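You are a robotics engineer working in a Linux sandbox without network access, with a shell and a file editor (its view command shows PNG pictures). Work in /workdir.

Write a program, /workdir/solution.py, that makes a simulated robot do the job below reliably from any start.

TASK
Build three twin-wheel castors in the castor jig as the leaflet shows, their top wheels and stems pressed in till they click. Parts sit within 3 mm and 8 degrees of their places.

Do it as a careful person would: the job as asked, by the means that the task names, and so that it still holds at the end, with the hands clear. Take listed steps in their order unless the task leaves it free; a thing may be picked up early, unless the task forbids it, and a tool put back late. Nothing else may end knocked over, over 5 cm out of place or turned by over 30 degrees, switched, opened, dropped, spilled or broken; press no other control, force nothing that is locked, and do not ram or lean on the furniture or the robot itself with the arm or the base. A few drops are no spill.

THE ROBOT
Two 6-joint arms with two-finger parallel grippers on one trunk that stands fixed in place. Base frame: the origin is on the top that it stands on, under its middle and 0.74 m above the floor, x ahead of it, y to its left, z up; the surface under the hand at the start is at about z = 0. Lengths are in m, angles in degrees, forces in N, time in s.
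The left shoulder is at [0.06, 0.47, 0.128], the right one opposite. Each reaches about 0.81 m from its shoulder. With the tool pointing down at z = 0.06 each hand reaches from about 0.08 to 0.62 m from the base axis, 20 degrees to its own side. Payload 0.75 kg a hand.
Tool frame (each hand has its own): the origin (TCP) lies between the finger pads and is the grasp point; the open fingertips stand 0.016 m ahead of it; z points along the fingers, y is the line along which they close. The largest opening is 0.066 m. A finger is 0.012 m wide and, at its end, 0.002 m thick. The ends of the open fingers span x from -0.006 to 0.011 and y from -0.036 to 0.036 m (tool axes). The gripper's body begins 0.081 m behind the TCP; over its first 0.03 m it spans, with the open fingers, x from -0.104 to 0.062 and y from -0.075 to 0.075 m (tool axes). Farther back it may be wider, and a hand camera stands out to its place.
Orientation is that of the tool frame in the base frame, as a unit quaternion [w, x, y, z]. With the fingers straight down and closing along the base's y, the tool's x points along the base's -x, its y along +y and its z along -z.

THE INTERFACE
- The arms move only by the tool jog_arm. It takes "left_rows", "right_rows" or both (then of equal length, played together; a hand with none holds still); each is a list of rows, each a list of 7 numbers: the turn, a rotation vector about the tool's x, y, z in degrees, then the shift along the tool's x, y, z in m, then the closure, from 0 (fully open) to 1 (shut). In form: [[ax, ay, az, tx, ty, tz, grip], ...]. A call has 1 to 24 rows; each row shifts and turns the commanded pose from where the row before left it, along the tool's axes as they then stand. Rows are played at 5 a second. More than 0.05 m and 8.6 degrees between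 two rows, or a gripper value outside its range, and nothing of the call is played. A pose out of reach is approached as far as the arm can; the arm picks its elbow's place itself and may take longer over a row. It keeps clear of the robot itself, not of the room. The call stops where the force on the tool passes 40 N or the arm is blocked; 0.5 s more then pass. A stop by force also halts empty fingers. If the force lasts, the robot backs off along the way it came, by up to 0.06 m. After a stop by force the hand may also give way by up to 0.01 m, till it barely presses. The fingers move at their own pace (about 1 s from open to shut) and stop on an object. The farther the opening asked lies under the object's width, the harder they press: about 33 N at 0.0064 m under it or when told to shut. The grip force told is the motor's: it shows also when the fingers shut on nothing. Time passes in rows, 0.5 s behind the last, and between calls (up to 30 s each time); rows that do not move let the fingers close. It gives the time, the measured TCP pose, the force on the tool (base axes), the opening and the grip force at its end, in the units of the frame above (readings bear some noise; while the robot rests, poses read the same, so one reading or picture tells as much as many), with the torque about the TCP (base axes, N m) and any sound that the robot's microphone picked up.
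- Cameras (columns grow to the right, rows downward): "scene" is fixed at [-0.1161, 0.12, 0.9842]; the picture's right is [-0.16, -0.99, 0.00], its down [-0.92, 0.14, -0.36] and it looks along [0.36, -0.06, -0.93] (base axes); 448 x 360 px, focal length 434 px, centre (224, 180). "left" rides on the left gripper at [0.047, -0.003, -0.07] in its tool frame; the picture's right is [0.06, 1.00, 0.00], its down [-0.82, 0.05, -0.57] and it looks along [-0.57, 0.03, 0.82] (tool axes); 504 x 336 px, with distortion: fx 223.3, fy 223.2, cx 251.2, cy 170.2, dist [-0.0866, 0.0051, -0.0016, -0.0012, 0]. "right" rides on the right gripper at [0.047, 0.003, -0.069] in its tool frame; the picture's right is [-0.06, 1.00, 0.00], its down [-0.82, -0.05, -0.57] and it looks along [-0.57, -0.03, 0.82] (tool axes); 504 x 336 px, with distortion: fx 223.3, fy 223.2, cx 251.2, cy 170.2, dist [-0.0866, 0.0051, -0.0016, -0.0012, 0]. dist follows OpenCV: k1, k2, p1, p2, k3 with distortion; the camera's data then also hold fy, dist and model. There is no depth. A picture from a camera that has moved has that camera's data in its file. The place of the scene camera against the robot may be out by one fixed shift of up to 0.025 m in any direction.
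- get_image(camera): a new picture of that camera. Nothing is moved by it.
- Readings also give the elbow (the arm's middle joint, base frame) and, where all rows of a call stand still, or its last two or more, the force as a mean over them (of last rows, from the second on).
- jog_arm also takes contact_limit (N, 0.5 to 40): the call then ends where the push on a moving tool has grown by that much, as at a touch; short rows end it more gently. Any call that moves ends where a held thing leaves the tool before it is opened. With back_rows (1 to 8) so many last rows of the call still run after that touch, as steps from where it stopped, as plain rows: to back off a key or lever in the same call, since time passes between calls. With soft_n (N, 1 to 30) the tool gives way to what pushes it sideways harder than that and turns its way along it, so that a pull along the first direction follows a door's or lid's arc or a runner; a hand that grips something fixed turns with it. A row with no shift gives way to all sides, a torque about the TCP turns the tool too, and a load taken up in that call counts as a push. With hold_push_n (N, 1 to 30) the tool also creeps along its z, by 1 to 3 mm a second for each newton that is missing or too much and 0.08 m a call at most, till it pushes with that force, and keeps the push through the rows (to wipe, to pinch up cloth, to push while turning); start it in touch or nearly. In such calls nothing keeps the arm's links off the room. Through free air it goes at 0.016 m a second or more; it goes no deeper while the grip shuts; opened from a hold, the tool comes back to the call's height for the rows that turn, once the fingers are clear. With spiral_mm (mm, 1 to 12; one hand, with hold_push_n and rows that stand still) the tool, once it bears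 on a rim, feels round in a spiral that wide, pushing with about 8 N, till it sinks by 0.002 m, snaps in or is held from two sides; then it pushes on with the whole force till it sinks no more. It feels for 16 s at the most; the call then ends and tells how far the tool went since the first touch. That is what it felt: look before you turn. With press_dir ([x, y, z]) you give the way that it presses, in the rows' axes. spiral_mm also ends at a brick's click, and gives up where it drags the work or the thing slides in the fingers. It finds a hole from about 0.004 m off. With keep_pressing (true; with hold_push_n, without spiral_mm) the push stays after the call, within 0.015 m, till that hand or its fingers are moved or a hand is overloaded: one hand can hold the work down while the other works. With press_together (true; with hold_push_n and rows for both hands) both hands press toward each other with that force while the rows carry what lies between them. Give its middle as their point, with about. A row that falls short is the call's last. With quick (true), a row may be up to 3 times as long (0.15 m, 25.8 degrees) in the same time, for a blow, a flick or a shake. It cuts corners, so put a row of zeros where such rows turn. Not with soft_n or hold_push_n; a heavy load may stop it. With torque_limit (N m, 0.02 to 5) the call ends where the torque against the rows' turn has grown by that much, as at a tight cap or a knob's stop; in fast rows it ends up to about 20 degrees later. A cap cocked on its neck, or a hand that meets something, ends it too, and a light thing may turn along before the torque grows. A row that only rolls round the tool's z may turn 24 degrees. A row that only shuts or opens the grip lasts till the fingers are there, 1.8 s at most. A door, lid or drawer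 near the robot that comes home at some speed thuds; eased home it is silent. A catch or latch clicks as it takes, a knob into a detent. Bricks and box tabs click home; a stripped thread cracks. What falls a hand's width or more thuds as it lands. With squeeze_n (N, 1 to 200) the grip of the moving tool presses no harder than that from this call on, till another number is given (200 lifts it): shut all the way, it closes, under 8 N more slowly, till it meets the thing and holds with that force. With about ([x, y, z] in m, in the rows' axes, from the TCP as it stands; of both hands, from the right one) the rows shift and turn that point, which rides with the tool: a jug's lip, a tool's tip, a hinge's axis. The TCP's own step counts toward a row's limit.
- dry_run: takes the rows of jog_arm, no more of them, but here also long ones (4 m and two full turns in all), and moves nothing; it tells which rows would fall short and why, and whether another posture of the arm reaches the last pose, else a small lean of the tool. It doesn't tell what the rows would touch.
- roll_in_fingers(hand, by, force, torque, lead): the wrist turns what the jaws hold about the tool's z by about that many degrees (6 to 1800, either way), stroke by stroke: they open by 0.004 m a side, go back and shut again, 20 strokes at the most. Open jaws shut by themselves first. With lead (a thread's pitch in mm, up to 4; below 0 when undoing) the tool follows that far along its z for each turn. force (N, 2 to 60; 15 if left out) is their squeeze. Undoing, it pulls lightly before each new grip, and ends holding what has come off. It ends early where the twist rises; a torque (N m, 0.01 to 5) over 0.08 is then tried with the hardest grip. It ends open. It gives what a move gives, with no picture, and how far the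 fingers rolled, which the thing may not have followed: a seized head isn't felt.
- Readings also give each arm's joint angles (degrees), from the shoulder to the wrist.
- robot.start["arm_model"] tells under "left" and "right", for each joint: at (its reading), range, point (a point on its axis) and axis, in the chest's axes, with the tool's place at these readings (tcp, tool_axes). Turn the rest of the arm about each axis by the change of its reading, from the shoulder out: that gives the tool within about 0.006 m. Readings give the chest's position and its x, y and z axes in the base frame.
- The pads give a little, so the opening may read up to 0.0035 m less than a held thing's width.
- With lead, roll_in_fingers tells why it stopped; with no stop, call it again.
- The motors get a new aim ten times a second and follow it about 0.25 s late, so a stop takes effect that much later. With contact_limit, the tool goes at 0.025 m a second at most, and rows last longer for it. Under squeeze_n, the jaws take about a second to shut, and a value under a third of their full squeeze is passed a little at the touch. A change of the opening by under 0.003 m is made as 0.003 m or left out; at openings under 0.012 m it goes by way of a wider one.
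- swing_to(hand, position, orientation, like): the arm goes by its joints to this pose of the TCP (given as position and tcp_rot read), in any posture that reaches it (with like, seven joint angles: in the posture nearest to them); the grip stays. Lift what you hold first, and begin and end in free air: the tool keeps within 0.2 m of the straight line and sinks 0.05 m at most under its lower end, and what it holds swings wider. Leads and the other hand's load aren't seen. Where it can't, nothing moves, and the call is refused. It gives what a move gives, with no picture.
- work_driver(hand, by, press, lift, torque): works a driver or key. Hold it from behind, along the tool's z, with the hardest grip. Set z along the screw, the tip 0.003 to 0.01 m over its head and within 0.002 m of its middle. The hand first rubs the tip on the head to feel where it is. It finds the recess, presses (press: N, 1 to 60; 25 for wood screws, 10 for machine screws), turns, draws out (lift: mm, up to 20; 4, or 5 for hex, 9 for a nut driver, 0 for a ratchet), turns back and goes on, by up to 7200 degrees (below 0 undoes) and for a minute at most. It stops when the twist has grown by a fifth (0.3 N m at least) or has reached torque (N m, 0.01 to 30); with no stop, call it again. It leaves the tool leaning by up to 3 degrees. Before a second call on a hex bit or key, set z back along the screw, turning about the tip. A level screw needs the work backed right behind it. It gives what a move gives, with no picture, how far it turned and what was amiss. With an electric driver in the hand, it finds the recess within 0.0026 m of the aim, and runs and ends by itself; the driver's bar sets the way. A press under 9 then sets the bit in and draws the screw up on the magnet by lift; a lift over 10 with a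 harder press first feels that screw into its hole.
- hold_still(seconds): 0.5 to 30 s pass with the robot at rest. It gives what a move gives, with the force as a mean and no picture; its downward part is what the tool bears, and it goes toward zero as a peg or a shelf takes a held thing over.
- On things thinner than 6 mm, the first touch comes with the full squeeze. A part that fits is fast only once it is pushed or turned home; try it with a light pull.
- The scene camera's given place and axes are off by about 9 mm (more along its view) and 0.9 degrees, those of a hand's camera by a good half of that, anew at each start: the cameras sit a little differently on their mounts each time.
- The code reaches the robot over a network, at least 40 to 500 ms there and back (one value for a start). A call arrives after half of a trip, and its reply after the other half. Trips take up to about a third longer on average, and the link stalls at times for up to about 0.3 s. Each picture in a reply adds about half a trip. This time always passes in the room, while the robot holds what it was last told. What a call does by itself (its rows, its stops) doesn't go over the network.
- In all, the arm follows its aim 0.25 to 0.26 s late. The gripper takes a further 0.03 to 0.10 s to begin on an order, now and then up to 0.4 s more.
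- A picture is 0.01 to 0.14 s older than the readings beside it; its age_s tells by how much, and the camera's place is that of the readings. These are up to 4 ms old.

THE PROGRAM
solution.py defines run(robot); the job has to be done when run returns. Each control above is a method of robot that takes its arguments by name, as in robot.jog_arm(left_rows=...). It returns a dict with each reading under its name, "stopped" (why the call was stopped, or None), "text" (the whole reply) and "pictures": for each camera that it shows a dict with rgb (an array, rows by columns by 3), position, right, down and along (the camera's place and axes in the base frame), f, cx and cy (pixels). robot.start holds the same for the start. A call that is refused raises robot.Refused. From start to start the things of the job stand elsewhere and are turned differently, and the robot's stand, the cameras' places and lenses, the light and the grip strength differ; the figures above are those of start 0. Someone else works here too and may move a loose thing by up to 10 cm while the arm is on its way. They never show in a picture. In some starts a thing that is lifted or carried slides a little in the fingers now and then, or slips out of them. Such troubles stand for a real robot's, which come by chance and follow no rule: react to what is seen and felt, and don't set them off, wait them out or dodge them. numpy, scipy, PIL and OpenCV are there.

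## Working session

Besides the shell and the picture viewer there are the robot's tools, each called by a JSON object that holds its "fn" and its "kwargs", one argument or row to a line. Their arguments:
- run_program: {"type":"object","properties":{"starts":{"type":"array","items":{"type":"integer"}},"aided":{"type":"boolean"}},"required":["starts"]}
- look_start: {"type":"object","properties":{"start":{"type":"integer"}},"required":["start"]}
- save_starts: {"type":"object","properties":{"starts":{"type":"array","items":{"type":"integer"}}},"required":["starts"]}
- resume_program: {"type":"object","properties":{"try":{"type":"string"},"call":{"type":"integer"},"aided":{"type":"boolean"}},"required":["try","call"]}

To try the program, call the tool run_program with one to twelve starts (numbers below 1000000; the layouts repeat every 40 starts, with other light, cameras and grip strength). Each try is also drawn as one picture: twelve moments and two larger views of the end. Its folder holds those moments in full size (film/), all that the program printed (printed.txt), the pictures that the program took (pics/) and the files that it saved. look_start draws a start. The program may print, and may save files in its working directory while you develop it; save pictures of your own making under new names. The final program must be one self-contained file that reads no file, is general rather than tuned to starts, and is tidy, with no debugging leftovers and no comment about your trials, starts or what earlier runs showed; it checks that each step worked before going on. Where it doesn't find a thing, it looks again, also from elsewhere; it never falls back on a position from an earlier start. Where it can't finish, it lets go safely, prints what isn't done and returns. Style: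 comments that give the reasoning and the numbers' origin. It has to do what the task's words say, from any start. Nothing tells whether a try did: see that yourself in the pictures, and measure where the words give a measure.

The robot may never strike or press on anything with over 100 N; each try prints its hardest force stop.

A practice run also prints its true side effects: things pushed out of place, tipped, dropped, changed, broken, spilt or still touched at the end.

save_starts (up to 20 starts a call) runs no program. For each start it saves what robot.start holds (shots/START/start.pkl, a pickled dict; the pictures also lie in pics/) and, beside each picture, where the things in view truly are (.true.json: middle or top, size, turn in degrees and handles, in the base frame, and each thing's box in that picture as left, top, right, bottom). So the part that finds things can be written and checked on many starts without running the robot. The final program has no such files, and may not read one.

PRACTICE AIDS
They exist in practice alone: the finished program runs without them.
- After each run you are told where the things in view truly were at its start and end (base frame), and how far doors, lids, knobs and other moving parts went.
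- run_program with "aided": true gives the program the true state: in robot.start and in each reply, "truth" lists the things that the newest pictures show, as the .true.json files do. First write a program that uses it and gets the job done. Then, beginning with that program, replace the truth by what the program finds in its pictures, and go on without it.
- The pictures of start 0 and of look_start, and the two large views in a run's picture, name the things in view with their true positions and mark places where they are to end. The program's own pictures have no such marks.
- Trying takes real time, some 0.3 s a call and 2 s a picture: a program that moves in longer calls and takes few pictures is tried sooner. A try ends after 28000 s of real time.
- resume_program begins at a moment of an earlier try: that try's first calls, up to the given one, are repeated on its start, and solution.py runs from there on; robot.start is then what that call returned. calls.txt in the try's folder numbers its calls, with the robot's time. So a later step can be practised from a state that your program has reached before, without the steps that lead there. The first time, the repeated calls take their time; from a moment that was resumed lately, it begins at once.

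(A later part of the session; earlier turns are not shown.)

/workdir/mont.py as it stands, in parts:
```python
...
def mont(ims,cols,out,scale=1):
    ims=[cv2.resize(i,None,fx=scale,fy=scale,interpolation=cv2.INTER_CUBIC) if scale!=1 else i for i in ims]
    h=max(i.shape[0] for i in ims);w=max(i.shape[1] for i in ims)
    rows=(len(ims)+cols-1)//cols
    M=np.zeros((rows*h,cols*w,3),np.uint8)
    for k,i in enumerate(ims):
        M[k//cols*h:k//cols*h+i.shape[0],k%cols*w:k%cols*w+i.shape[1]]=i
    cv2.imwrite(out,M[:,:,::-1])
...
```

{"fn": "run_program", "kwargs": {
  "starts": [1000,1001,1002,1003,1004,1005,1006,1007,1008,1009,1010,1011]
}}

```text
start 1000: the program ran to its end; ended at 726 s after 456 calls; force stops 0; side effects: none; picture: runs/035_start1000/film.png
truly, at the start (base frame, m): axle wheel middle [0.135, 0.007, 0.021], turned -167.0 degrees; brass bush middle [0.218, -0.043, 0.008], turned 101.0 degrees; castor yoke middle [0.349, 0.171, 0.008], turned -78.0 degrees; axle wheel middle [0.373, 0.031, 0.021], turned -169.0 degrees; brass bush middle [0.14, 0.089, 0.008], turned 93.0 degrees; castor yoke middle [0.401, 0.266, 0.008], turned -125.0 degrees; axle wheel middle [0.245, 0.323, 0.021], turned 21.0 degrees; brass bush middle [0.217, 0.266, 0.008], turned 86.0 degrees; castor yoke middle [0.352, 0.425, 0.008], turned -111.0 degrees; snap wheel middle [0.374, -0.074, 0.008], turned 71.0 degrees; castor stem middle [0.237, -0.215, 0.021], turned -90.0 degrees; snap wheel middle [0.102, -0.23, 0.008], turned 166.0 degrees; castor stem middle [0.237, -0.261, 0.021], turned -90.0 degrees; snap wheel middle [0.351, -0.219, 0.008], turned -122.0 degrees; castor stem middle [0.237, -0.306, 0.021], turned -90.0 degrees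; leaflet middle [0.586, 0.045, 0.133], turned -86.0 degrees
truly, at the end (base frame, m): axle wheel middle [0.306, -0.085, 0.033], turned 177.0 degrees; castor yoke middle [0.293, 0.085, 0.035], turned -90.0 degrees; axle wheel middle [0.306, 0.0, 0.033], turned -170.0 degrees; castor yoke middle [0.293, -0.085, 0.035], turned -91.0 degrees; axle wheel middle [0.306, 0.085, 0.033], turned 10.0 degrees; castor yoke middle [0.293, 0.0, 0.035], turned -90.0 degrees; snap wheel middle [0.306, -0.085, 0.052], turned 102.0 degrees; castor stem middle [0.265, 0.104, 0.034], turned -90.0 degrees; snap wheel middle [0.306, 0.085, 0.052], turned 154.0 degrees; castor stem middle [0.265, 0.018, 0.034], turned -90.0 degrees; snap wheel middle [0.306, 0.0, 0.052], turned -90.0 degrees; castor stem middle [0.265, -0.066, 0.034], turned -90.0 degrees

start 1001: the program ran to its end; ended at 778 s after 527 calls; force stops 0; side effects: none; picture: runs/035_start1001/film.png
truly, at the start (base frame, m): axle wheel middle [0.335, 0.006, 0.021], turned 126.0 degrees; brass bush middle [0.326, 0.065, 0.008], turned 104.0 degrees; castor yoke middle [0.329, 0.225, 0.008], turned -60.0 degrees; axle wheel middle [0.231, 0.271, 0.021], turned -20.0 degrees; brass bush middle [0.129, 0.092, 0.008], turned -88.0 degrees; castor yoke middle [0.35, 0.344, 0.008], turned -82.0 degrees; axle wheel middle [0.242, 0.436, 0.021], turned -34.0 degrees; brass bush middle [0.109, 0.039, 0.008], turned -80.0 degrees; castor yoke middle [0.442, 0.364, 0.008], turned -92.0 degrees; snap wheel middle [0.101, -0.083, 0.008], turned -26.0 degrees; castor stem middle [0.187, -0.164, 0.021], turned -90.0 degrees; snap wheel middle [0.097, -0.321, 0.008], turned 72.0 degrees; castor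 stem middle [0.187, -0.211, 0.021], turned -90.0 degrees; snap wheel middle [0.385, -0.339, 0.008], turned 99.0 degrees; castor stem middle [0.187, -0.256, 0.021], turned -90.0 degrees; leaflet middle [0.533, 0.028, 0.133], turned -96.0 degrees
truly, at the end (base frame, m): axle wheel middle [0.255, 0.05, 0.033], turned 113.0 degrees; castor yoke middle [0.243, -0.035, 0.035], turned -89.0 degrees; axle wheel middle [0.255, -0.034, 0.033], turned -21.0 degrees; castor yoke middle [0.243, 0.135, 0.035], turned -91.0 degrees; axle wheel middle [0.256, 0.135, 0.033], turned -78.0 degrees; castor yoke middle [0.243, 0.049, 0.035], turned -89.0 degrees; snap wheel middle [0.256, 0.135, 0.052], turned 50.0 degrees; castor stem middle [0.214, 0.067, 0.034], turned -89.0 degrees; snap wheel middle [0.255, -0.034, 0.052], turned 55.0 degrees; castor stem middle [0.215, -0.017, 0.034], turned -89.0 degrees; snap wheel middle [0.255, 0.05, 0.052], turned 146.0 degrees; castor stem middle [0.215, 0.154, 0.034], turned -90.0 degrees
Setback: the axle wheel is not where it was.

start 1002: the program ran to its end; ended at 862 s after 497 calls; force stops 0; side effects: none; picture: runs/035_start1002/film.png
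truly, at the start (base frame, m): axle wheel middle [0.303, 0.25, 0.021], turned 115.0 degrees; brass bush middle [0.139, -0.118, 0.008], turned 160.0 degrees; castor yoke middle [0.388, 0.091, 0.008], turned -103.0 degrees; axle wheel middle [0.513, 0.122, 0.021], turned 23.0 degrees; brass bush middle [0.17, 0.235, 0.008], turned -75.0 degrees; castor yoke middle [0.387, 0.199, 0.008], turned -105.0 degrees; axle wheel middle [0.232, 0.08, 0.021], turned 136.0 degrees; brass bush middle [0.155, 0.05, 0.008], turned 52.0 degrees; castor yoke middle [0.398, 0.324, 0.008], turned -49.0 degrees; snap wheel middle [0.4, -0.119, 0.008], turned -105.0 degrees; castor stem middle [0.237, -0.315, 0.021], turned -90.0 degrees; snap wheel middle [0.228, -0.202, 0.008], turned 7.0 degrees; castor stem middle [0.237, -0.361, 0.021], turned -90.0 degrees; snap wheel middle [0.08, -0.202, 0.008], turned 25.0 degrees; castor stem middle [0.237, -0.406, 0.021], turned -90.0 degrees; leaflet middle [0.587, -0.153, 0.133], turned -89.0 degrees
truly, at the end (base frame, m): axle wheel middle [0.306, -0.015, 0.033], turned 55.0 degrees; castor yoke middle [0.293, -0.015, 0.035], turned -90.0 degrees; axle wheel middle [0.306, -0.1, 0.033], turned -8.0 degrees; castor yoke middle [0.293, -0.1, 0.035], turned -91.0 degrees; axle wheel middle [0.306, -0.185, 0.033], turned 104.0 degrees; castor yoke middle [0.293, -0.185, 0.035], turned -90.0 degrees; snap wheel middle [0.306, -0.185, 0.052], turned -60.0 degrees; castor stem middle [0.265, 0.003, 0.034], turned -91.0 degrees; snap wheel middle [0.306, -0.015, 0.052], turned 68.0 degrees; castor stem middle [0.266, -0.167, 0.034], turned -90.0 degrees; snap wheel middle [0.306, -0.1, 0.052], turned -5.0 degrees; castor stem middle [0.266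, -0.082, 0.034], turned -90.0 degrees

start 1003: the program ran to its end; ended at 700 s after 503 calls; force stops 0; side effects: none; picture: runs/035_start1003/film.png
truly, at the start (base frame, m): axle wheel middle [0.551, 0.332, 0.021], turned -170.0 degrees; brass bush middle [0.219, 0.043, 0.008], turned 106.0 degrees; castor yoke middle [0.382, 0.185, 0.008], turned -113.0 degrees; axle wheel middle [0.449, -0.011, 0.021], turned -174.0 degrees; brass bush middle [0.302, 0.367, 0.008], turned 160.0 degrees; castor yoke middle [0.334, 0.308, 0.008], turned -91.0 degrees; axle wheel middle [0.516, 0.199, 0.021], turned -27.0 degrees; castor yoke middle [0.422, 0.353, 0.008], turned -119.0 degrees; snap wheel middle [0.131, -0.266, 0.008], turned -106.0 degrees; castor stem middle [0.237, -0.215, 0.021], turned -90.0 degrees; snap wheel middle [0.149, 0.013, 0.008], turned -68.0 degrees; castor stem middle [0.237, -0.261, 0.021], turned -90.0 degrees; snap wheel middle [0.334, -0.416, 0.008], turned 118.0 degrees; castor stem middle [0.237, -0.306, 0.021], turned -90.0 degrees; leaflet middle [0.606, -0.077, 0.133], turned -92.0 degrees
truly, at the end (base frame, m): axle wheel middle [0.306, 0.085, 0.033], turned 145.0 degrees; castor yoke middle [0.293, 0.085, 0.035], turned -90.0 degrees; axle wheel middle [0.306, -0.085, 0.033], turned -145.0 degrees; castor yoke middle [0.293, -0.086, 0.035], turned -90.0 degrees; axle wheel middle [0.305, 0.0, 0.033], turned -67.0 degrees; castor yoke middle [0.292, 0.0, 0.035], turned -90.0 degrees; snap wheel middle [0.305, 0.0, 0.052], turned -106.0 degrees; castor stem middle [0.264, 0.018, 0.034], turned -90.0 degrees; snap wheel middle [0.306, 0.085, 0.052], turned -54.0 degrees; castor stem middle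 [0.265, 0.103, 0.034], turned -90.0 degrees; snap wheel middle [0.306, -0.085, 0.052], turned 161.0 degrees; castor stem middle [0.266, -0.067, 0.034], turned -90.0 degrees

start 1004: the program ran to its end; ended at 1243 s after 678 calls; force stops 0; side effects: none; picture: runs/035_start1004/film.png
truly, at the start (base frame, m): axle wheel middle [0.522, 0.352, 0.021], turned 43.0 degrees; brass bush middle [0.129, 0.296, 0.008], turned 131.0 degrees; castor yoke middle [0.374, 0.225, 0.008], turned -89.0 degrees; axle wheel middle [0.295, 0.337, 0.021], turned -112.0 degrees; brass bush middle [0.512, 0.509, 0.008], turned 32.0 degrees; castor yoke middle [0.398, 0.388, 0.008], turned -100.0 degrees; axle wheel middle [0.165, 0.167, 0.021], turned -13.0 degrees; brass bush middle [0.379, 0.101, 0.008], turned 124.0 degrees; castor yoke middle [0.301, 0.502, 0.008], turned -77.0 degrees; snap wheel middle [0.377, -0.049, 0.008], turned -149.0 degrees; castor stem middle [0.237, -0.114, 0.021], turned -90.0 degrees; snap wheel middle [0.337, -0.151, 0.008], turned 173.0 degrees; castor stem middle [0.237, -0.161, 0.021], turned -90.0 degrees; snap wheel middle [0.299, -0.308, 0.008], turned -162.0 degrees; castor stem middle [0.237, -0.206, 0.021], turned -90.0 degrees; leaflet middle [0.544, 0.046, 0.133], turned -92.0 degrees
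truly, at the end (base frame, m): axle wheel middle [0.306, 0.1, 0.033], turned -112.0 degrees; castor yoke middle [0.292, 0.015, 0.035], turned -90.0 degrees; axle wheel middle [0.305, 0.015, 0.033], turned -140.0 degrees; castor yoke middle [0.293, 0.1, 0.035], turned -91.0 degrees; axle wheel middle [0.305, 0.185, 0.033], turned 14.0 degrees; castor yoke middle [0.294, 0.19, 0.035], turned -115.0 degrees; snap wheel middle [0.305, 0.185, 0.052], turned -123.0 degrees; castor stem middle [0.252, 0.203, 0.017], turned -62.0 degrees; snap wheel middle [0.306, 0.1, 0.052], turned 128.0 degrees; castor stem middle [0.265, 0.119, 0.034], turned -90.0 degrees; snap wheel middle [0.305, 0.015, 0.052], turned -116.0 degrees; castor stem middle [0.264, 0.033, 0.034], turned -90.0 degrees
Setback: the stem has to be taken another way.
Setback: the fingers have missed the stem in its socket.
Setback: the fingers have missed the stem in its socket.
Setback: no stem can be taken where it lies.
Setback: the stem is not where it was.
Setback: the stem is not where it was.
Setback: no stem can be taken where it lies.
Setback: the stem is not where it was.
Setback: no stem can be taken where it lies.
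Setback: the stem is not where it was.
Giving up: the work does not get on.
Not done: the stem of the left castor.

start 1005: the program ran to its end; ended at 850 s after 519 calls; force stops 0; side effects: none; picture: runs/035_start1005/film.png
truly, at the start (base frame, m): axle wheel middle [0.159, 0.217, 0.021], turned -28.0 degrees; brass bush middle [0.535, 0.293, 0.008], turned -56.0 degrees; castor yoke middle [0.268, 0.176, 0.008], turned -119.0 degrees; axle wheel middle [0.593, 0.186, 0.021], turned -66.0 degrees; brass bush middle [0.404, 0.387, 0.008], turned 83.0 degrees; castor yoke middle [0.367, 0.218, 0.008], turned -100.0 degrees; axle wheel middle [0.228, 0.087, 0.021], turned -116.0 degrees; castor yoke middle [0.331, 0.394, 0.008], turned -68.0 degrees; snap wheel middle [0.043, -0.177, 0.008], turned -141.0 degrees; castor stem middle [0.237, -0.215, 0.021], turned -90.0 degrees; snap wheel middle [0.243, -0.488, 0.008], turned 37.0 degrees; castor stem middle [0.237, -0.261, 0.021], turned -90.0 degrees; snap wheel middle [0.352, -0.178, 0.008], turned 61.0 degrees; castor stem middle [0.237, -0.306, 0.021], turned -90.0 degrees; leaflet middle [0.557, -0.082, 0.133], turned -96.0 degrees
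truly, at the end (base frame, m): axle wheel middle [0.306, 0.0, 0.033], turned -14.0 degrees; castor yoke middle [0.293, -0.086, 0.035], turned -90.0 degrees; axle wheel middle [0.306, 0.084, 0.033], turned 118.0 degrees; castor yoke middle [0.293, 0.0, 0.035], turned -90.0 degrees; axle wheel middle [0.306, -0.085, 0.033], turned -130.0 degrees; castor yoke middle [0.293, 0.084, 0.035], turned -90.0 degrees; snap wheel middle [0.306, 0.0, 0.052], turned -172.0 degrees; castor stem middle [0.265, 0.102, 0.034], turned -90.0 degrees; snap wheel middle [0.306, -0.085, 0.052], turned 96.0 degrees; castor stem middle [0.265, -0.068, 0.034], turned -90.0 degrees; snap wheel middle [0.306, 0.084, 0.052], turned 65.0 degrees; castor stem middle [0.265, 0.018, 0.034], turned -90.0 degrees
Setback: no axle wheel can be taken where it lies.

start 1006: the program ran to its end; ended at 712 s after 495 calls; force stops 0; side effects: none; picture: runs/035_start1006/film.png
truly, at the start (base frame, m): axle wheel middle [0.156, 0.077, 0.021], turned -40.0 degrees; brass bush middle [0.251, 0.289, 0.008], turned -34.0 degrees; castor yoke middle [0.241, 0.186, 0.008], turned -92.0 degrees; axle wheel middle [0.046, 0.273, 0.021], turned 36.0 degrees; brass bush middle [0.309, 0.39, 0.008], turned 26.0 degrees; castor yoke middle [0.351, 0.178, 0.008], turned -118.0 degrees; axle wheel middle [0.477, 0.225, 0.021], turned -35.0 degrees; brass bush middle [0.455, 0.298, 0.008], turned 116.0 degrees; castor yoke middle [0.306, 0.272, 0.008], turned -83.0 degrees; snap wheel middle [0.361, -0.132, 0.008], turned -25.0 degrees; castor stem middle [0.187, -0.264, 0.021], turned -90.0 degrees; snap wheel middle [0.327, -0.236, 0.008], turned 58.0 degrees; castor stem middle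 [0.187, -0.311, 0.021], turned -90.0 degrees; snap wheel middle [0.001, -0.252, 0.008], turned -10.0 degrees; castor stem middle [0.187, -0.356, 0.021], turned -90.0 degrees; leaflet middle [0.535, -0.106, 0.133], turned -94.0 degrees
truly, at the end (base frame, m): axle wheel middle [0.256, -0.135, 0.033], turned -55.0 degrees; castor yoke middle [0.243, -0.136, 0.035], turned -90.0 degrees; axle wheel middle [0.255, 0.035, 0.033], turned 67.0 degrees; castor yoke middle [0.243, -0.049, 0.035], turned -90.0 degrees; axle wheel middle [0.255, -0.05, 0.033], turned -95.0 degrees; castor yoke middle [0.243, 0.035, 0.035], turned -90.0 degrees; snap wheel middle [0.255, 0.035, 0.052], turned -54.0 degrees; castor stem middle [0.216, -0.117, 0.034], turned -91.0 degrees; snap wheel middle [0.255, -0.05, 0.052], turned 73.0 degrees; castor stem middle [0.215, -0.031, 0.034], turned -90.0 degrees; snap wheel middle [0.256, -0.135, 0.052], turned -54.0 degrees; castor stem middle [0.215, 0.054, 0.034], turned -89.0 degrees
Setback: the fingers have missed the stem in its socket.

start 1007: the program ran to its end; ended at 952 s after 515 calls; force stops 0; side effects: none; picture: runs/035_start1007/film.png
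truly, at the start (base frame, m): axle wheel middle [0.095, -0.076, 0.021], turned 1.0 degrees; brass bush middle [0.372, -0.127, 0.008], turned 137.0 degrees; castor yoke middle [0.288, 0.143, 0.008], turned -73.0 degrees; axle wheel middle [0.457, 0.332, 0.021], turned -78.0 degrees; brass bush middle [0.167, 0.132, 0.008], turned 170.0 degrees; castor yoke middle [0.366, 0.243, 0.008], turned -71.0 degrees; axle wheel middle [0.22, 0.333, 0.021], turned -179.0 degrees; brass bush middle [0.19, -0.008, 0.008], turned 155.0 degrees; castor yoke middle [0.447, 0.249, 0.008], turned -95.0 degrees; snap wheel middle [0.357, -0.424, 0.008], turned 71.0 degrees; castor stem middle [0.187, -0.264, 0.021], turned -90.0 degrees; snap wheel middle [0.246, -0.499, 0.008], turned 154.0 degrees; castor stem middle [0.187, -0.311, 0.021], turned -90.0 degrees; snap wheel middle [0.104, -0.236, 0.008], turned 81.0 degrees; castor stem middle [0.187, -0.356, 0.021], turned -90.0 degrees; leaflet middle [0.534, -0.053, 0.133], turned -94.0 degrees
truly, at the end (base frame, m): axle wheel middle [0.256, -0.135, 0.033], turned 74.0 degrees; castor yoke middle [0.243, 0.035, 0.035], turned -91.0 degrees; axle wheel middle [0.255, -0.05, 0.033], turned -139.0 degrees; castor yoke middle [0.243, -0.051, 0.035], turned -90.0 degrees; axle wheel middle [0.256, 0.035, 0.033], turned 169.0 degrees; castor yoke middle [0.243, -0.136, 0.035], turned -90.0 degrees; snap wheel middle [0.255, -0.05, 0.052], turned 116.0 degrees; castor stem middle [0.216, 0.053, 0.034], turned -91.0 degrees; snap wheel middle [0.256, -0.135, 0.052], turned -149.0 degrees; castor stem middle [0.215, -0.033, 0.034], turned -90.0 degrees; snap wheel middle [0.256, 0.035, 0.052], turned 87.0 degrees; castor stem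 middle [0.215, -0.118, 0.034], turned -89.0 degrees

start 1008: the program ran to its end; ended at 944 s after 610 calls; force stops 1, the hardest at 54 N; side effects: none; picture: runs/035_start1008/film.png
truly, at the start (base frame, m): axle wheel middle [0.093, -0.004, 0.021], turned -17.0 degrees; castor yoke middle [0.296, 0.128, 0.008], turned -77.0 degrees; axle wheel middle [0.174, -0.049, 0.021], turned 68.0 degrees; castor yoke middle [0.258, 0.27, 0.008], turned -71.0 degrees; axle wheel middle [0.239, 0.379, 0.021], turned 104.0 degrees; brass bush middle [0.234, 0.137, 0.008], turned -58.0 degrees; castor yoke middle [0.343, 0.346, 0.008], turned -68.0 degrees; snap wheel middle [0.319, -0.487, 0.008], turned -76.0 degrees; castor stem middle [0.187, -0.264, 0.021], turned -90.0 degrees; snap wheel middle [0.29, -0.338, 0.008], turned 3.0 degrees; castor stem middle [0.187, -0.311, 0.021], turned -90.0 degrees; snap wheel middle [0.013, -0.307, 0.008], turned 118.0 degrees; castor stem middle [0.187, -0.356, 0.021], turned -90.0 degrees; leaflet middle [0.48, -0.008, 0.133], turned -88.0 degrees
truly, at the end (base frame, m): axle wheel middle [0.256, -0.05, 0.033], turned 43.0 degrees; castor yoke middle [0.243, -0.135, 0.035], turned -90.0 degrees; axle wheel middle [0.256, -0.135, 0.033], turned 55.0 degrees; castor yoke middle [0.243, 0.035, 0.035], turned -90.0 degrees; axle wheel middle [0.255, 0.035, 0.033], turned 60.0 degrees; castor yoke middle [0.243, -0.05, 0.035], turned -90.0 degrees; snap wheel middle [0.256, -0.135, 0.052], turned -17.0 degrees; castor stem middle [0.215, -0.117, 0.034], turned -90.0 degrees; snap wheel middle [0.255, 0.035, 0.052], turned 41.0 degrees; castor stem middle [0.216, -0.032, 0.034], turned -85.0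 degrees; snap wheel middle [0.256, -0.05, 0.052], turned 74.0 degrees; castor stem middle [0.215, 0.053, 0.034], turned -89.0 degrees
Setback: the bush is not where it was.
Setback: the stem has slipped from the fingers.
Setback: the stem has to be taken another way.
Setback: the right arm was stopped in row 4 (right hand): the force on the tool passed its limit at 54 N (the readings are from after the stop); the commanded pose is now the measured one.

start 1009: the program ran to its end; ended at 908 s after 491 calls; force stops 0; side effects: none; picture: runs/035_start1009/film.png
truly, at the start (base frame, m): axle wheel middle [0.275, 0.069, 0.021], turned -111.0 degrees; brass bush middle [0.098, 0.118, 0.008], turned -37.0 degrees; castor yoke middle [0.33, 0.197, 0.008], turned -72.0 degrees; axle wheel middle [0.369, 0.38, 0.021], turned 51.0 degrees; brass bush middle [0.186, 0.313, 0.008], turned -51.0 degrees; castor yoke middle [0.233, 0.224, 0.008], turned -109.0 degrees; axle wheel middle [0.071, 0.267, 0.021], turned 170.0 degrees; brass bush middle [0.281, 0.002, 0.008], turned 126.0 degrees; castor yoke middle [0.246, 0.377, 0.008], turned -68.0 degrees; snap wheel middle [0.117, -0.017, 0.008], turned 20.0 degrees; castor stem middle [0.137, -0.214, 0.021], turned -90.0 degrees; snap wheel middle [-0.021, -0.3, 0.008], turned 63.0 degrees; castor stem middle [0.137, -0.261, 0.021], turned -90.0 degrees; snap wheel middle [0.317, -0.094, 0.008], turned 44.0 degrees; castor stem middle [0.137, -0.306, 0.021], turned -90.0 degrees; leaflet middle [0.506, 0.034, 0.133], turned -93.0 degrees
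truly, at the end (base frame, m): axle wheel middle [0.206, -0.085, 0.033], turned -123.0 degrees; castor yoke middle [0.194, -0.085, 0.035], turned -90.0 degrees; axle wheel middle [0.206, 0.085, 0.033], turned 7.0 degrees; castor yoke middle [0.193, 0.085, 0.035], turned -90.0 degrees; axle wheel middle [0.206, 0.0, 0.033], turned -175.0 degrees; castor yoke middle [0.193, 0.0, 0.035], turned -91.0 degrees; snap wheel middle [0.206, 0.085, 0.052], turned -24.0 degrees; castor stem middle [0.165, 0.104, 0.034], turned -90.0 degrees; snap wheel middle [0.206, -0.085, 0.052], turned 15.0 degrees; castor stem middle [0.165, 0.019, 0.034], turned -91.0 degrees; snap wheel middle [0.206, 0.0, 0.052], turned 43.0 degrees; castor stem middle [0.166, -0.067, 0.034], turned -90.0 degrees
Setback: the axle wheel is not where it was.

start 1010: the program ran to its end; ended at 758 s after 545 calls; force stops 0; side effects: none; picture: runs/035_start1010/film.png
truly, at the start (base frame, m): axle wheel middle [0.168, 0.306, 0.021], turned 125.0 degrees; brass bush middle [0.184, -0.128, 0.008], turned -2.0 degrees; castor yoke middle [0.284, 0.169, 0.008], turned -60.0 degrees; axle wheel middle [0.026, 0.138, 0.021], turned -6.0 degrees; brass bush middle [0.388, 0.063, 0.008], turned 69.0 degrees; castor yoke middle [0.412, 0.276, 0.008], turned -119.0 degrees; axle wheel middle [0.527, 0.448, 0.021], turned -112.0 degrees; brass bush middle [0.128, 0.178, 0.008], turned -121.0 degrees; castor yoke middle [0.389, 0.37, 0.008], turned -121.0 degrees; snap wheel middle [0.399, -0.116, 0.008], turned 17.0 degrees; castor stem middle [0.237, -0.215, 0.021], turned -90.0 degrees; snap wheel middle [0.387, 0.002, 0.008], turned -94.0 degrees; castor stem middle [0.237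, -0.261, 0.021], turned -90.0 degrees; snap wheel middle [0.124, -0.349, 0.008], turned -91.0 degrees; castor stem middle [0.237, -0.306, 0.021], turned -90.0 degrees; leaflet middle [0.585, 0.077, 0.133], turned -85.0 degrees
truly, at the end (base frame, m): axle wheel middle [0.306, 0.085, 0.033], turned 127.0 degrees; castor yoke middle [0.293, -0.086, 0.035], turned -91.0 degrees; axle wheel middle [0.306, -0.085, 0.033], turned 10.0 degrees; castor yoke middle [0.293, 0.084, 0.035], turned -90.0 degrees; axle wheel middle [0.305, -0.001, 0.033], turned -172.0 degrees; castor yoke middle [0.293, -0.001, 0.035], turned -90.0 degrees; snap wheel middle [0.305, -0.001, 0.052], turned 33.0 degrees; castor stem middle [0.265, 0.017, 0.034], turned -90.0 degrees; snap wheel middle [0.306, 0.085, 0.052], turned -124.0 degrees; castor stem middle [0.265, 0.102, 0.034], turned -88.0 degrees; snap wheel middle [0.306, -0.085, 0.052], turned -90.0 degrees; castor stem middle [0.265, -0.067, 0.034], turned -90.0 degrees

start 1011: the program ran to its end; ended at 817 s after 549 calls; force stops 0; side effects: none; picture: runs/035_start1011/film.png
truly, at the start (base frame, m): axle wheel middle [0.195, 0.11, 0.021], turned -113.0 degrees; brass bush middle [0.402, 0.259, 0.008], turned -163.0 degrees; castor yoke middle [0.425, 0.314, 0.008], turned -99.0 degrees; axle wheel middle [0.428, 0.03, 0.021], turned -12.0 degrees; brass bush middle [0.377, 0.393, 0.008], turned -28.0 degrees; castor yoke middle [0.469, 0.407, 0.008], turned -66.0 degrees; axle wheel middle [0.033, 0.331, 0.021], turned -4.0 degrees; brass bush middle [0.385, 0.183, 0.008], turned -169.0 degrees; castor yoke middle [0.348, 0.488, 0.008], turned -57.0 degrees; snap wheel middle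 [0.13, -0.209, 0.008], turned 104.0 degrees; castor stem middle [0.237, -0.115, 0.021], turned -90.0 degrees; snap wheel middle [0.375, -0.074, 0.008], turned -111.0 degrees; castor stem middle [0.237, -0.161, 0.021], turned -90.0 degrees; snap wheel middle [0.36, -0.152, 0.008], turned -77.0 degrees; castor stem middle [0.237, -0.206, 0.021], turned -90.0 degrees; leaflet middle [0.594, 0.048, 0.133], turned -86.0 degrees
truly, at the end (base frame, m): axle wheel middle [0.306, 0.184, 0.033], turned -98.0 degrees; castor yoke middle [0.293, 0.099, 0.035], turned -90.0 degrees; axle wheel middle [0.306, 0.015, 0.033], turned -27.0 degrees; castor yoke middle [0.293, 0.184, 0.035], turned -91.0 degrees; axle wheel middle [0.306, 0.099, 0.033], turned 26.0 degrees; castor yoke middle [0.293, 0.015, 0.035], turned -90.0 degrees; snap wheel middle [0.306, 0.015, 0.052], turned 92.0 degrees; castor stem middle [0.266, 0.203, 0.034], turned -91.0 degrees; snap wheel middle [0.306, 0.099, 0.052], turned -95.0 degrees; castor stem middle [0.265, 0.033, 0.034], turned -90.0 degrees; snap wheel middle [0.306, 0.184, 0.052], turned -122.0 degrees; castor stem middle [0.265, 0.118, 0.034], turned -89.0 degrees
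Setback: the yoke is not where it was.
Setback: the yoke is not where it was.
```

View /workdir/runs/035_start1004/film.png

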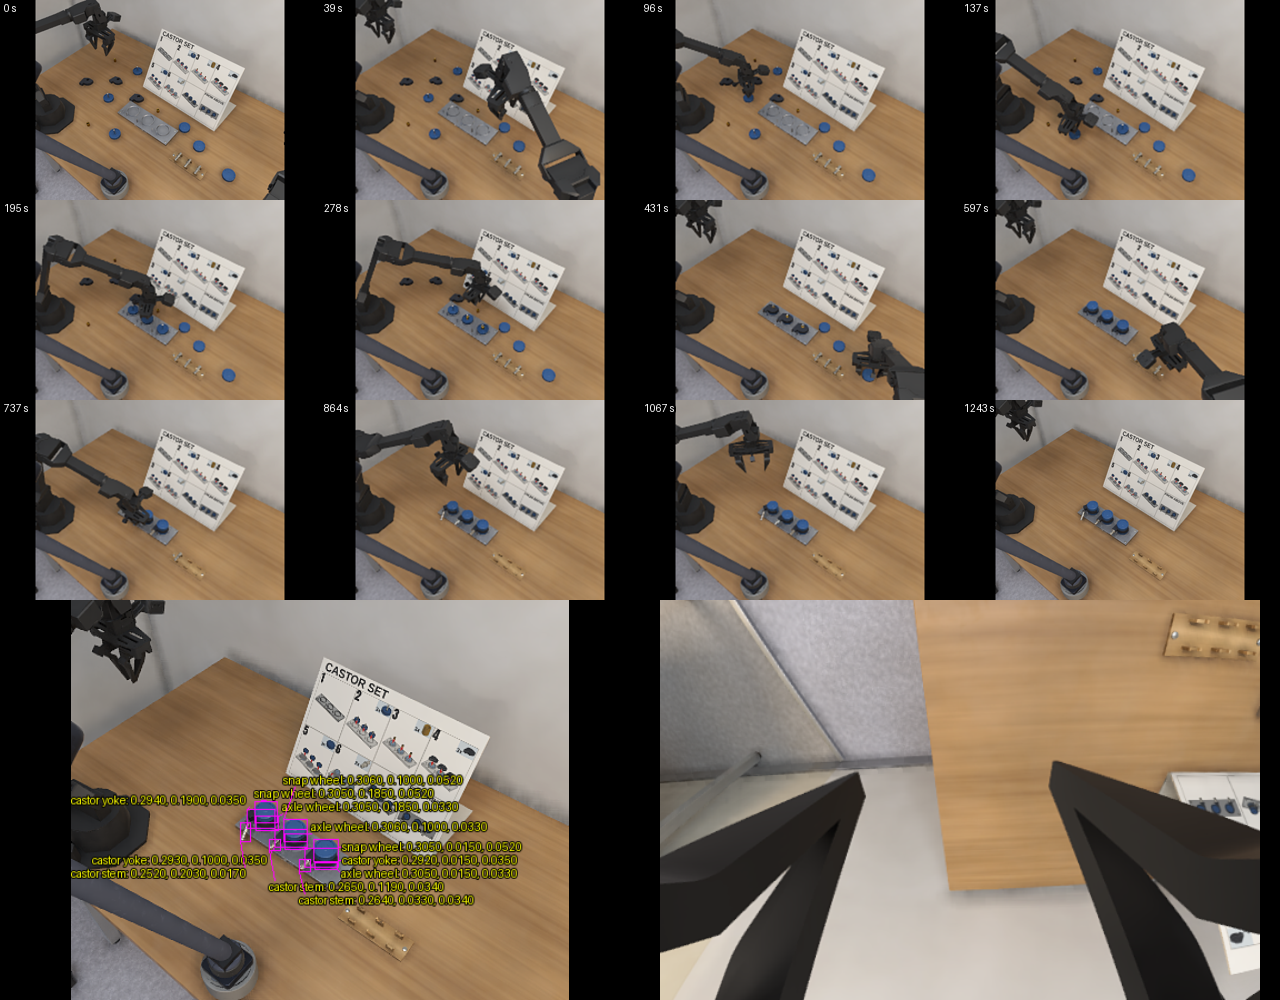

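```bash
cd /workdir && cp solution.py final_035.py && ls runs/035_start1004 && ls runs/035_start1004/pics | wc -l && sed -n 1,5p runs/035_start1004/calls.txt && ls runs/035_start1004/pics | head -5; grep -n get_image runs/035_start1004/calls.txt | sed -n 70,140p | tr '\n' ';'
```

```text
calls.txt
film
film.png
pics
printed.txt
solution.py
348
1 1.1 s swing_to
2 3.1 s jog_arm
3 4.4 s swing_to
4 6.2 s jog_arm
5 10.4 s jog_arm
000_left.json
000_left.png
000_right.json
000_right.png
000_scene.json
310:310 510.9 s get_image;313:313 517.1 s get_image;322:322 527.6 s get_image;333:333 541.6 s get_image;335:335 545.4 s get_image;339:339 551.2 s get_image;347:347 560.2 s get_image;350:350 566.6 s get_image;366:366 586.2 s get_image;370:370 599.3 s get_image;373:373 609.1 s get_image;377:377 614.9 s get_image;379:379 616.9 s get_image;382:382 623.2 s get_image;392:392 635.9 s get_image;395:395 646.5 s get_image;400:400 651.9 s get_image;420:420 676.7 s get_image;423:423 687.0 s get_image;427:427 692.9 s get_image;430:430 696.7 s get_image;433:433 703.2 s get_image;447:447 720.5 s get_image;450:450 731.1 s get_image;454:454 735.3 s get_image;473:473 758.8 s get_image;475:475 763.0 s get_image;479:479 768.7 s get_image;482:482 771.9 s get_image;485:485 778.7 s get_image;496:496 791.6 s get_image;506:506 804.5 s get_image;508:508 807.4 s get_image;512:512 811.5 s get_image;517:517 820.3 s get_image;519:519 823.2 s get_image;525:525 829.6 s get_image;530:530 837.9 s get_image;532:532 841.6 s get_image;534:534 846.7 s get_image;536:536 850.5 s get_image;538:538 855.5 s get_image;540:540 859.4 s get_image;542:542 864.5 s get_image;544:544 869.5 s get_image;547:547 878.0 s get_image;549:549 881.5 s get_image;552:552 889.9 s get_image;554:554 895.8 s get_image;556:556 899.8 s get_image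;559:559 907.8 s get_image;562:562 916.9 s get_image;564:564 921.1 s get_image;567:567 931.6 s get_image;569:569 936.9 s get_image;571:571 944.4 s get_image;573:573 949.5 s get_image;575:575 953.2 s get_image;577:577 957.1 s get_image;579:579 961.3 s get_image;582:582 971.7 s get_image;584:584 977.1 s get_image;587:587 987.0 s get_image;589:589 991.4 s get_image;591:591 995.7 s get_image;594:594 1006.2 s get_image;596:596 1012.4 s get_image;598:598 1019.1 s get_image;601:601 1027.1 s get_image;603:603 1032.2 s get_image;607:607 1044.9 s get_image;
```

```bash
cd /workdir && ls runs/035_start1004/pics | sed -n 195,235p | tr '\n' ' '; cat mont.py; grep -c get_image runs/035_start1004/calls.txt
```

```text
523_left.json 523_left.png 525_left.json 525_left.png 529_left.json 529_left.png 532_left.json 532_left.png 536_left.json 536_left.png 547_left.json 547_left.png 557_left.json 557_left.png 559_left.json 559_left.png 563_left.json 563_left.png 569_left.json 569_left.png 571_left.json 571_left.png 577_left.json 577_left.png 582_left.json 582_left.png 584_left.json 584_left.png 586_left.json 586_left.png 588_left.json 588_left.png 590_left.json 590_left.png 592_left.json 592_left.png 595_left.json 595_left.png 597_left.json 597_left.png 600_left.json import sys,cv2,numpy as np,pickle
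def mont(ims,cols,out,scale=1):
    ims=[cv2.resize(i,None,fx=scale,fy=scale,interpolation=cv2.INTER_CUBIC) if scale!=1 else i for i in ims]
    h=max(i.shape[0] for i in ims);w=max(i.shape[1] for i in ims)
    rows=(len(ims)+cols-1)//cols
    M=np.zeros((rows*h,cols*w,3),np.uint8)
    for k,i in enumerate(ims):
        M[k//cols*h:k//cols*h+i.shape[0],k%cols*w:k%cols*w+i.shape[1]]=i
    cv2.imwrite(out,M[:,:,::-1])
def shot(n): return pickle.load(open(f'shots/{n}/start.pkl','rb'))
171
```

```bash
cd /workdir && cat > pv.py <<'EOF'
import sys,cv2,glob,numpy as np,os
from mont import mont
run=glob.glob('runs/'+sys.argv[1]+'*')[0];lo,hi=int(sys.argv[2]),int(sys.argv[3])
calls=[int(l.split()[0]) for l in open(run+'/calls.txt') if 'get_image' in l]
pics=sorted([p for p in glob.glob(run+'/pics/*.png') if not os.path.basename(p).startswith('000')],key=lambda p:int(os.path.basename(p).split('_')[0]))
ims=[]
crop=len(sys.argv)>4
for c,p in zip(calls,pics):
    if lo<=c<=hi:
        im=cv2.imread(p)[:,:,::-1].copy()
        if crop: im=cv2.resize(im[60:260,130:380],None,fx=2,fy=2,interpolation=cv2.INTER_CUBIC)
        cv2.putText(im,'%d %s'%(c,os.path.basename(p)[:-4]),(5,20),0,.6,(255,255,0),2);ims.append(im)
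mont(ims,3,'v/a.png')
EOF
python pv.py 035_start1004 479 530 c
```

```text
(no output)
```

View /workdir/v/a.png

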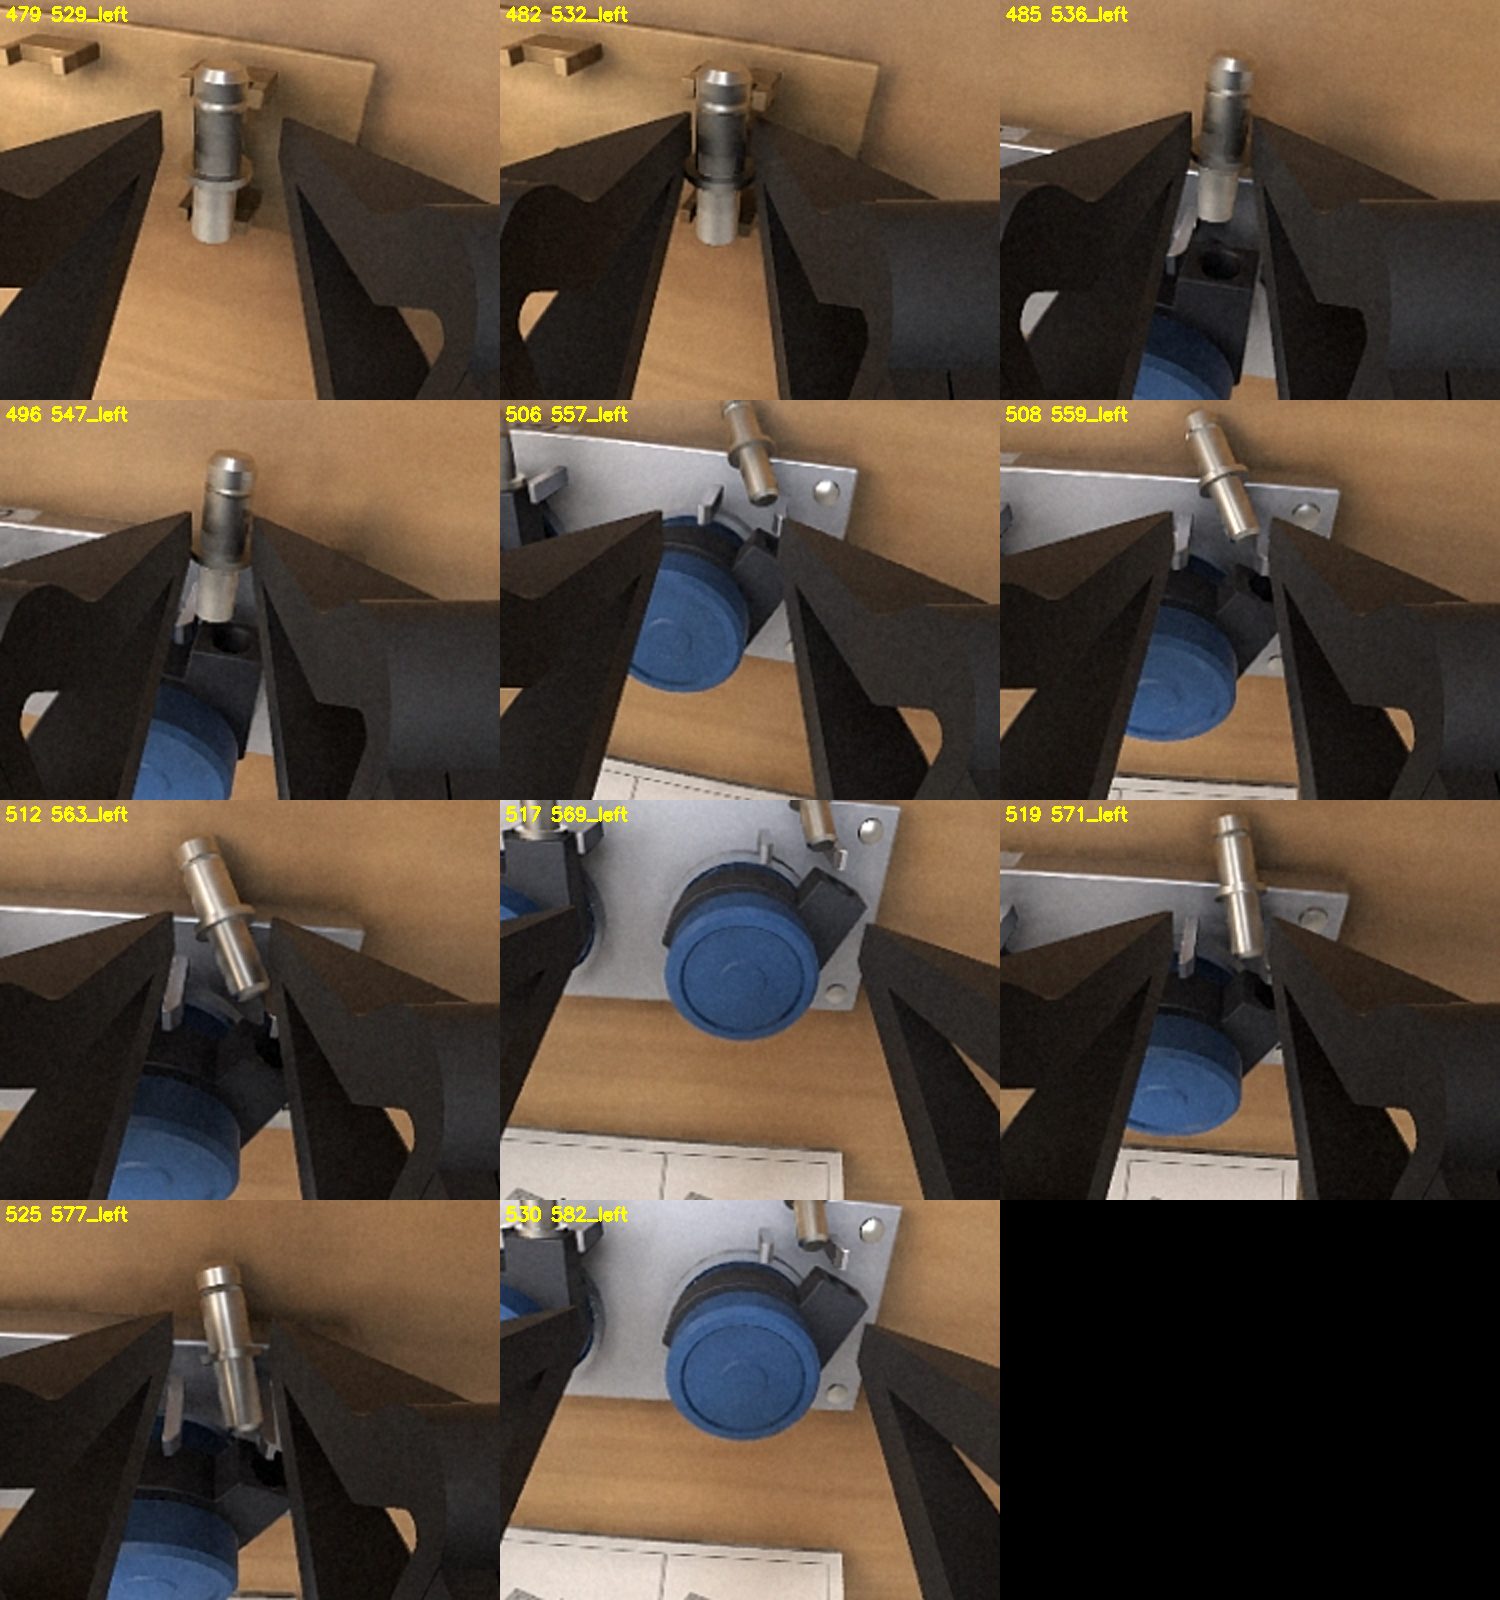

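```bash
cd /workdir && grep -H "== plan stem" runs/02[4-9]*/printed.txt runs/03[0-4]*/printed.txt | sed 's/\[.*\]//' | awk '{print $5,$6}' | sort | uniq -c; grep -H "== plan stem" runs/02[4-9]*/printed.txt runs/03[0-4]*/printed.txt | grep -E "(left|right) [345] " | cut -c1-120; grep -n get_image runs/035_start1006/calls.txt | tail -42 | cut -d: -f2 | awk '{print $1}' | tr '\n' ' '; python pv.py 035_start1006 350 495 c; python -c "
import cv2;i=cv2.imread('v/a.png');print(i.shape)"
```

```text
      7 left 0
     14 left 1
      1 left ?
    134 right 0
     51 right 1
      1 right 2
      1 right 4
      2 right 5
      2 right ?
runs/027_start31/printed.txt:== plan stem [ 330.78 -273.39] right right 4 0.3s call 685
runs/029_start59/printed.txt:== plan stem [251.38  20.65] middle right 5 0.4s call 67
runs/034_start53/printed.txt:== plan stem [ 186.49 -290.45] left right 5 0.3s call 518
267 269 273 275 278 292 294 298 300 303 318 320 324 326 329 340 343 346 367 370 375 378 381 389 401 403 406 411 413 416 434 436 440 447 450 458 461 467 487 489 492 494 (3200, 1500, 3)
```

```bash
cd /workdir && python pv.py 035_start1006 378 416 c
```

```text
(no output)
```

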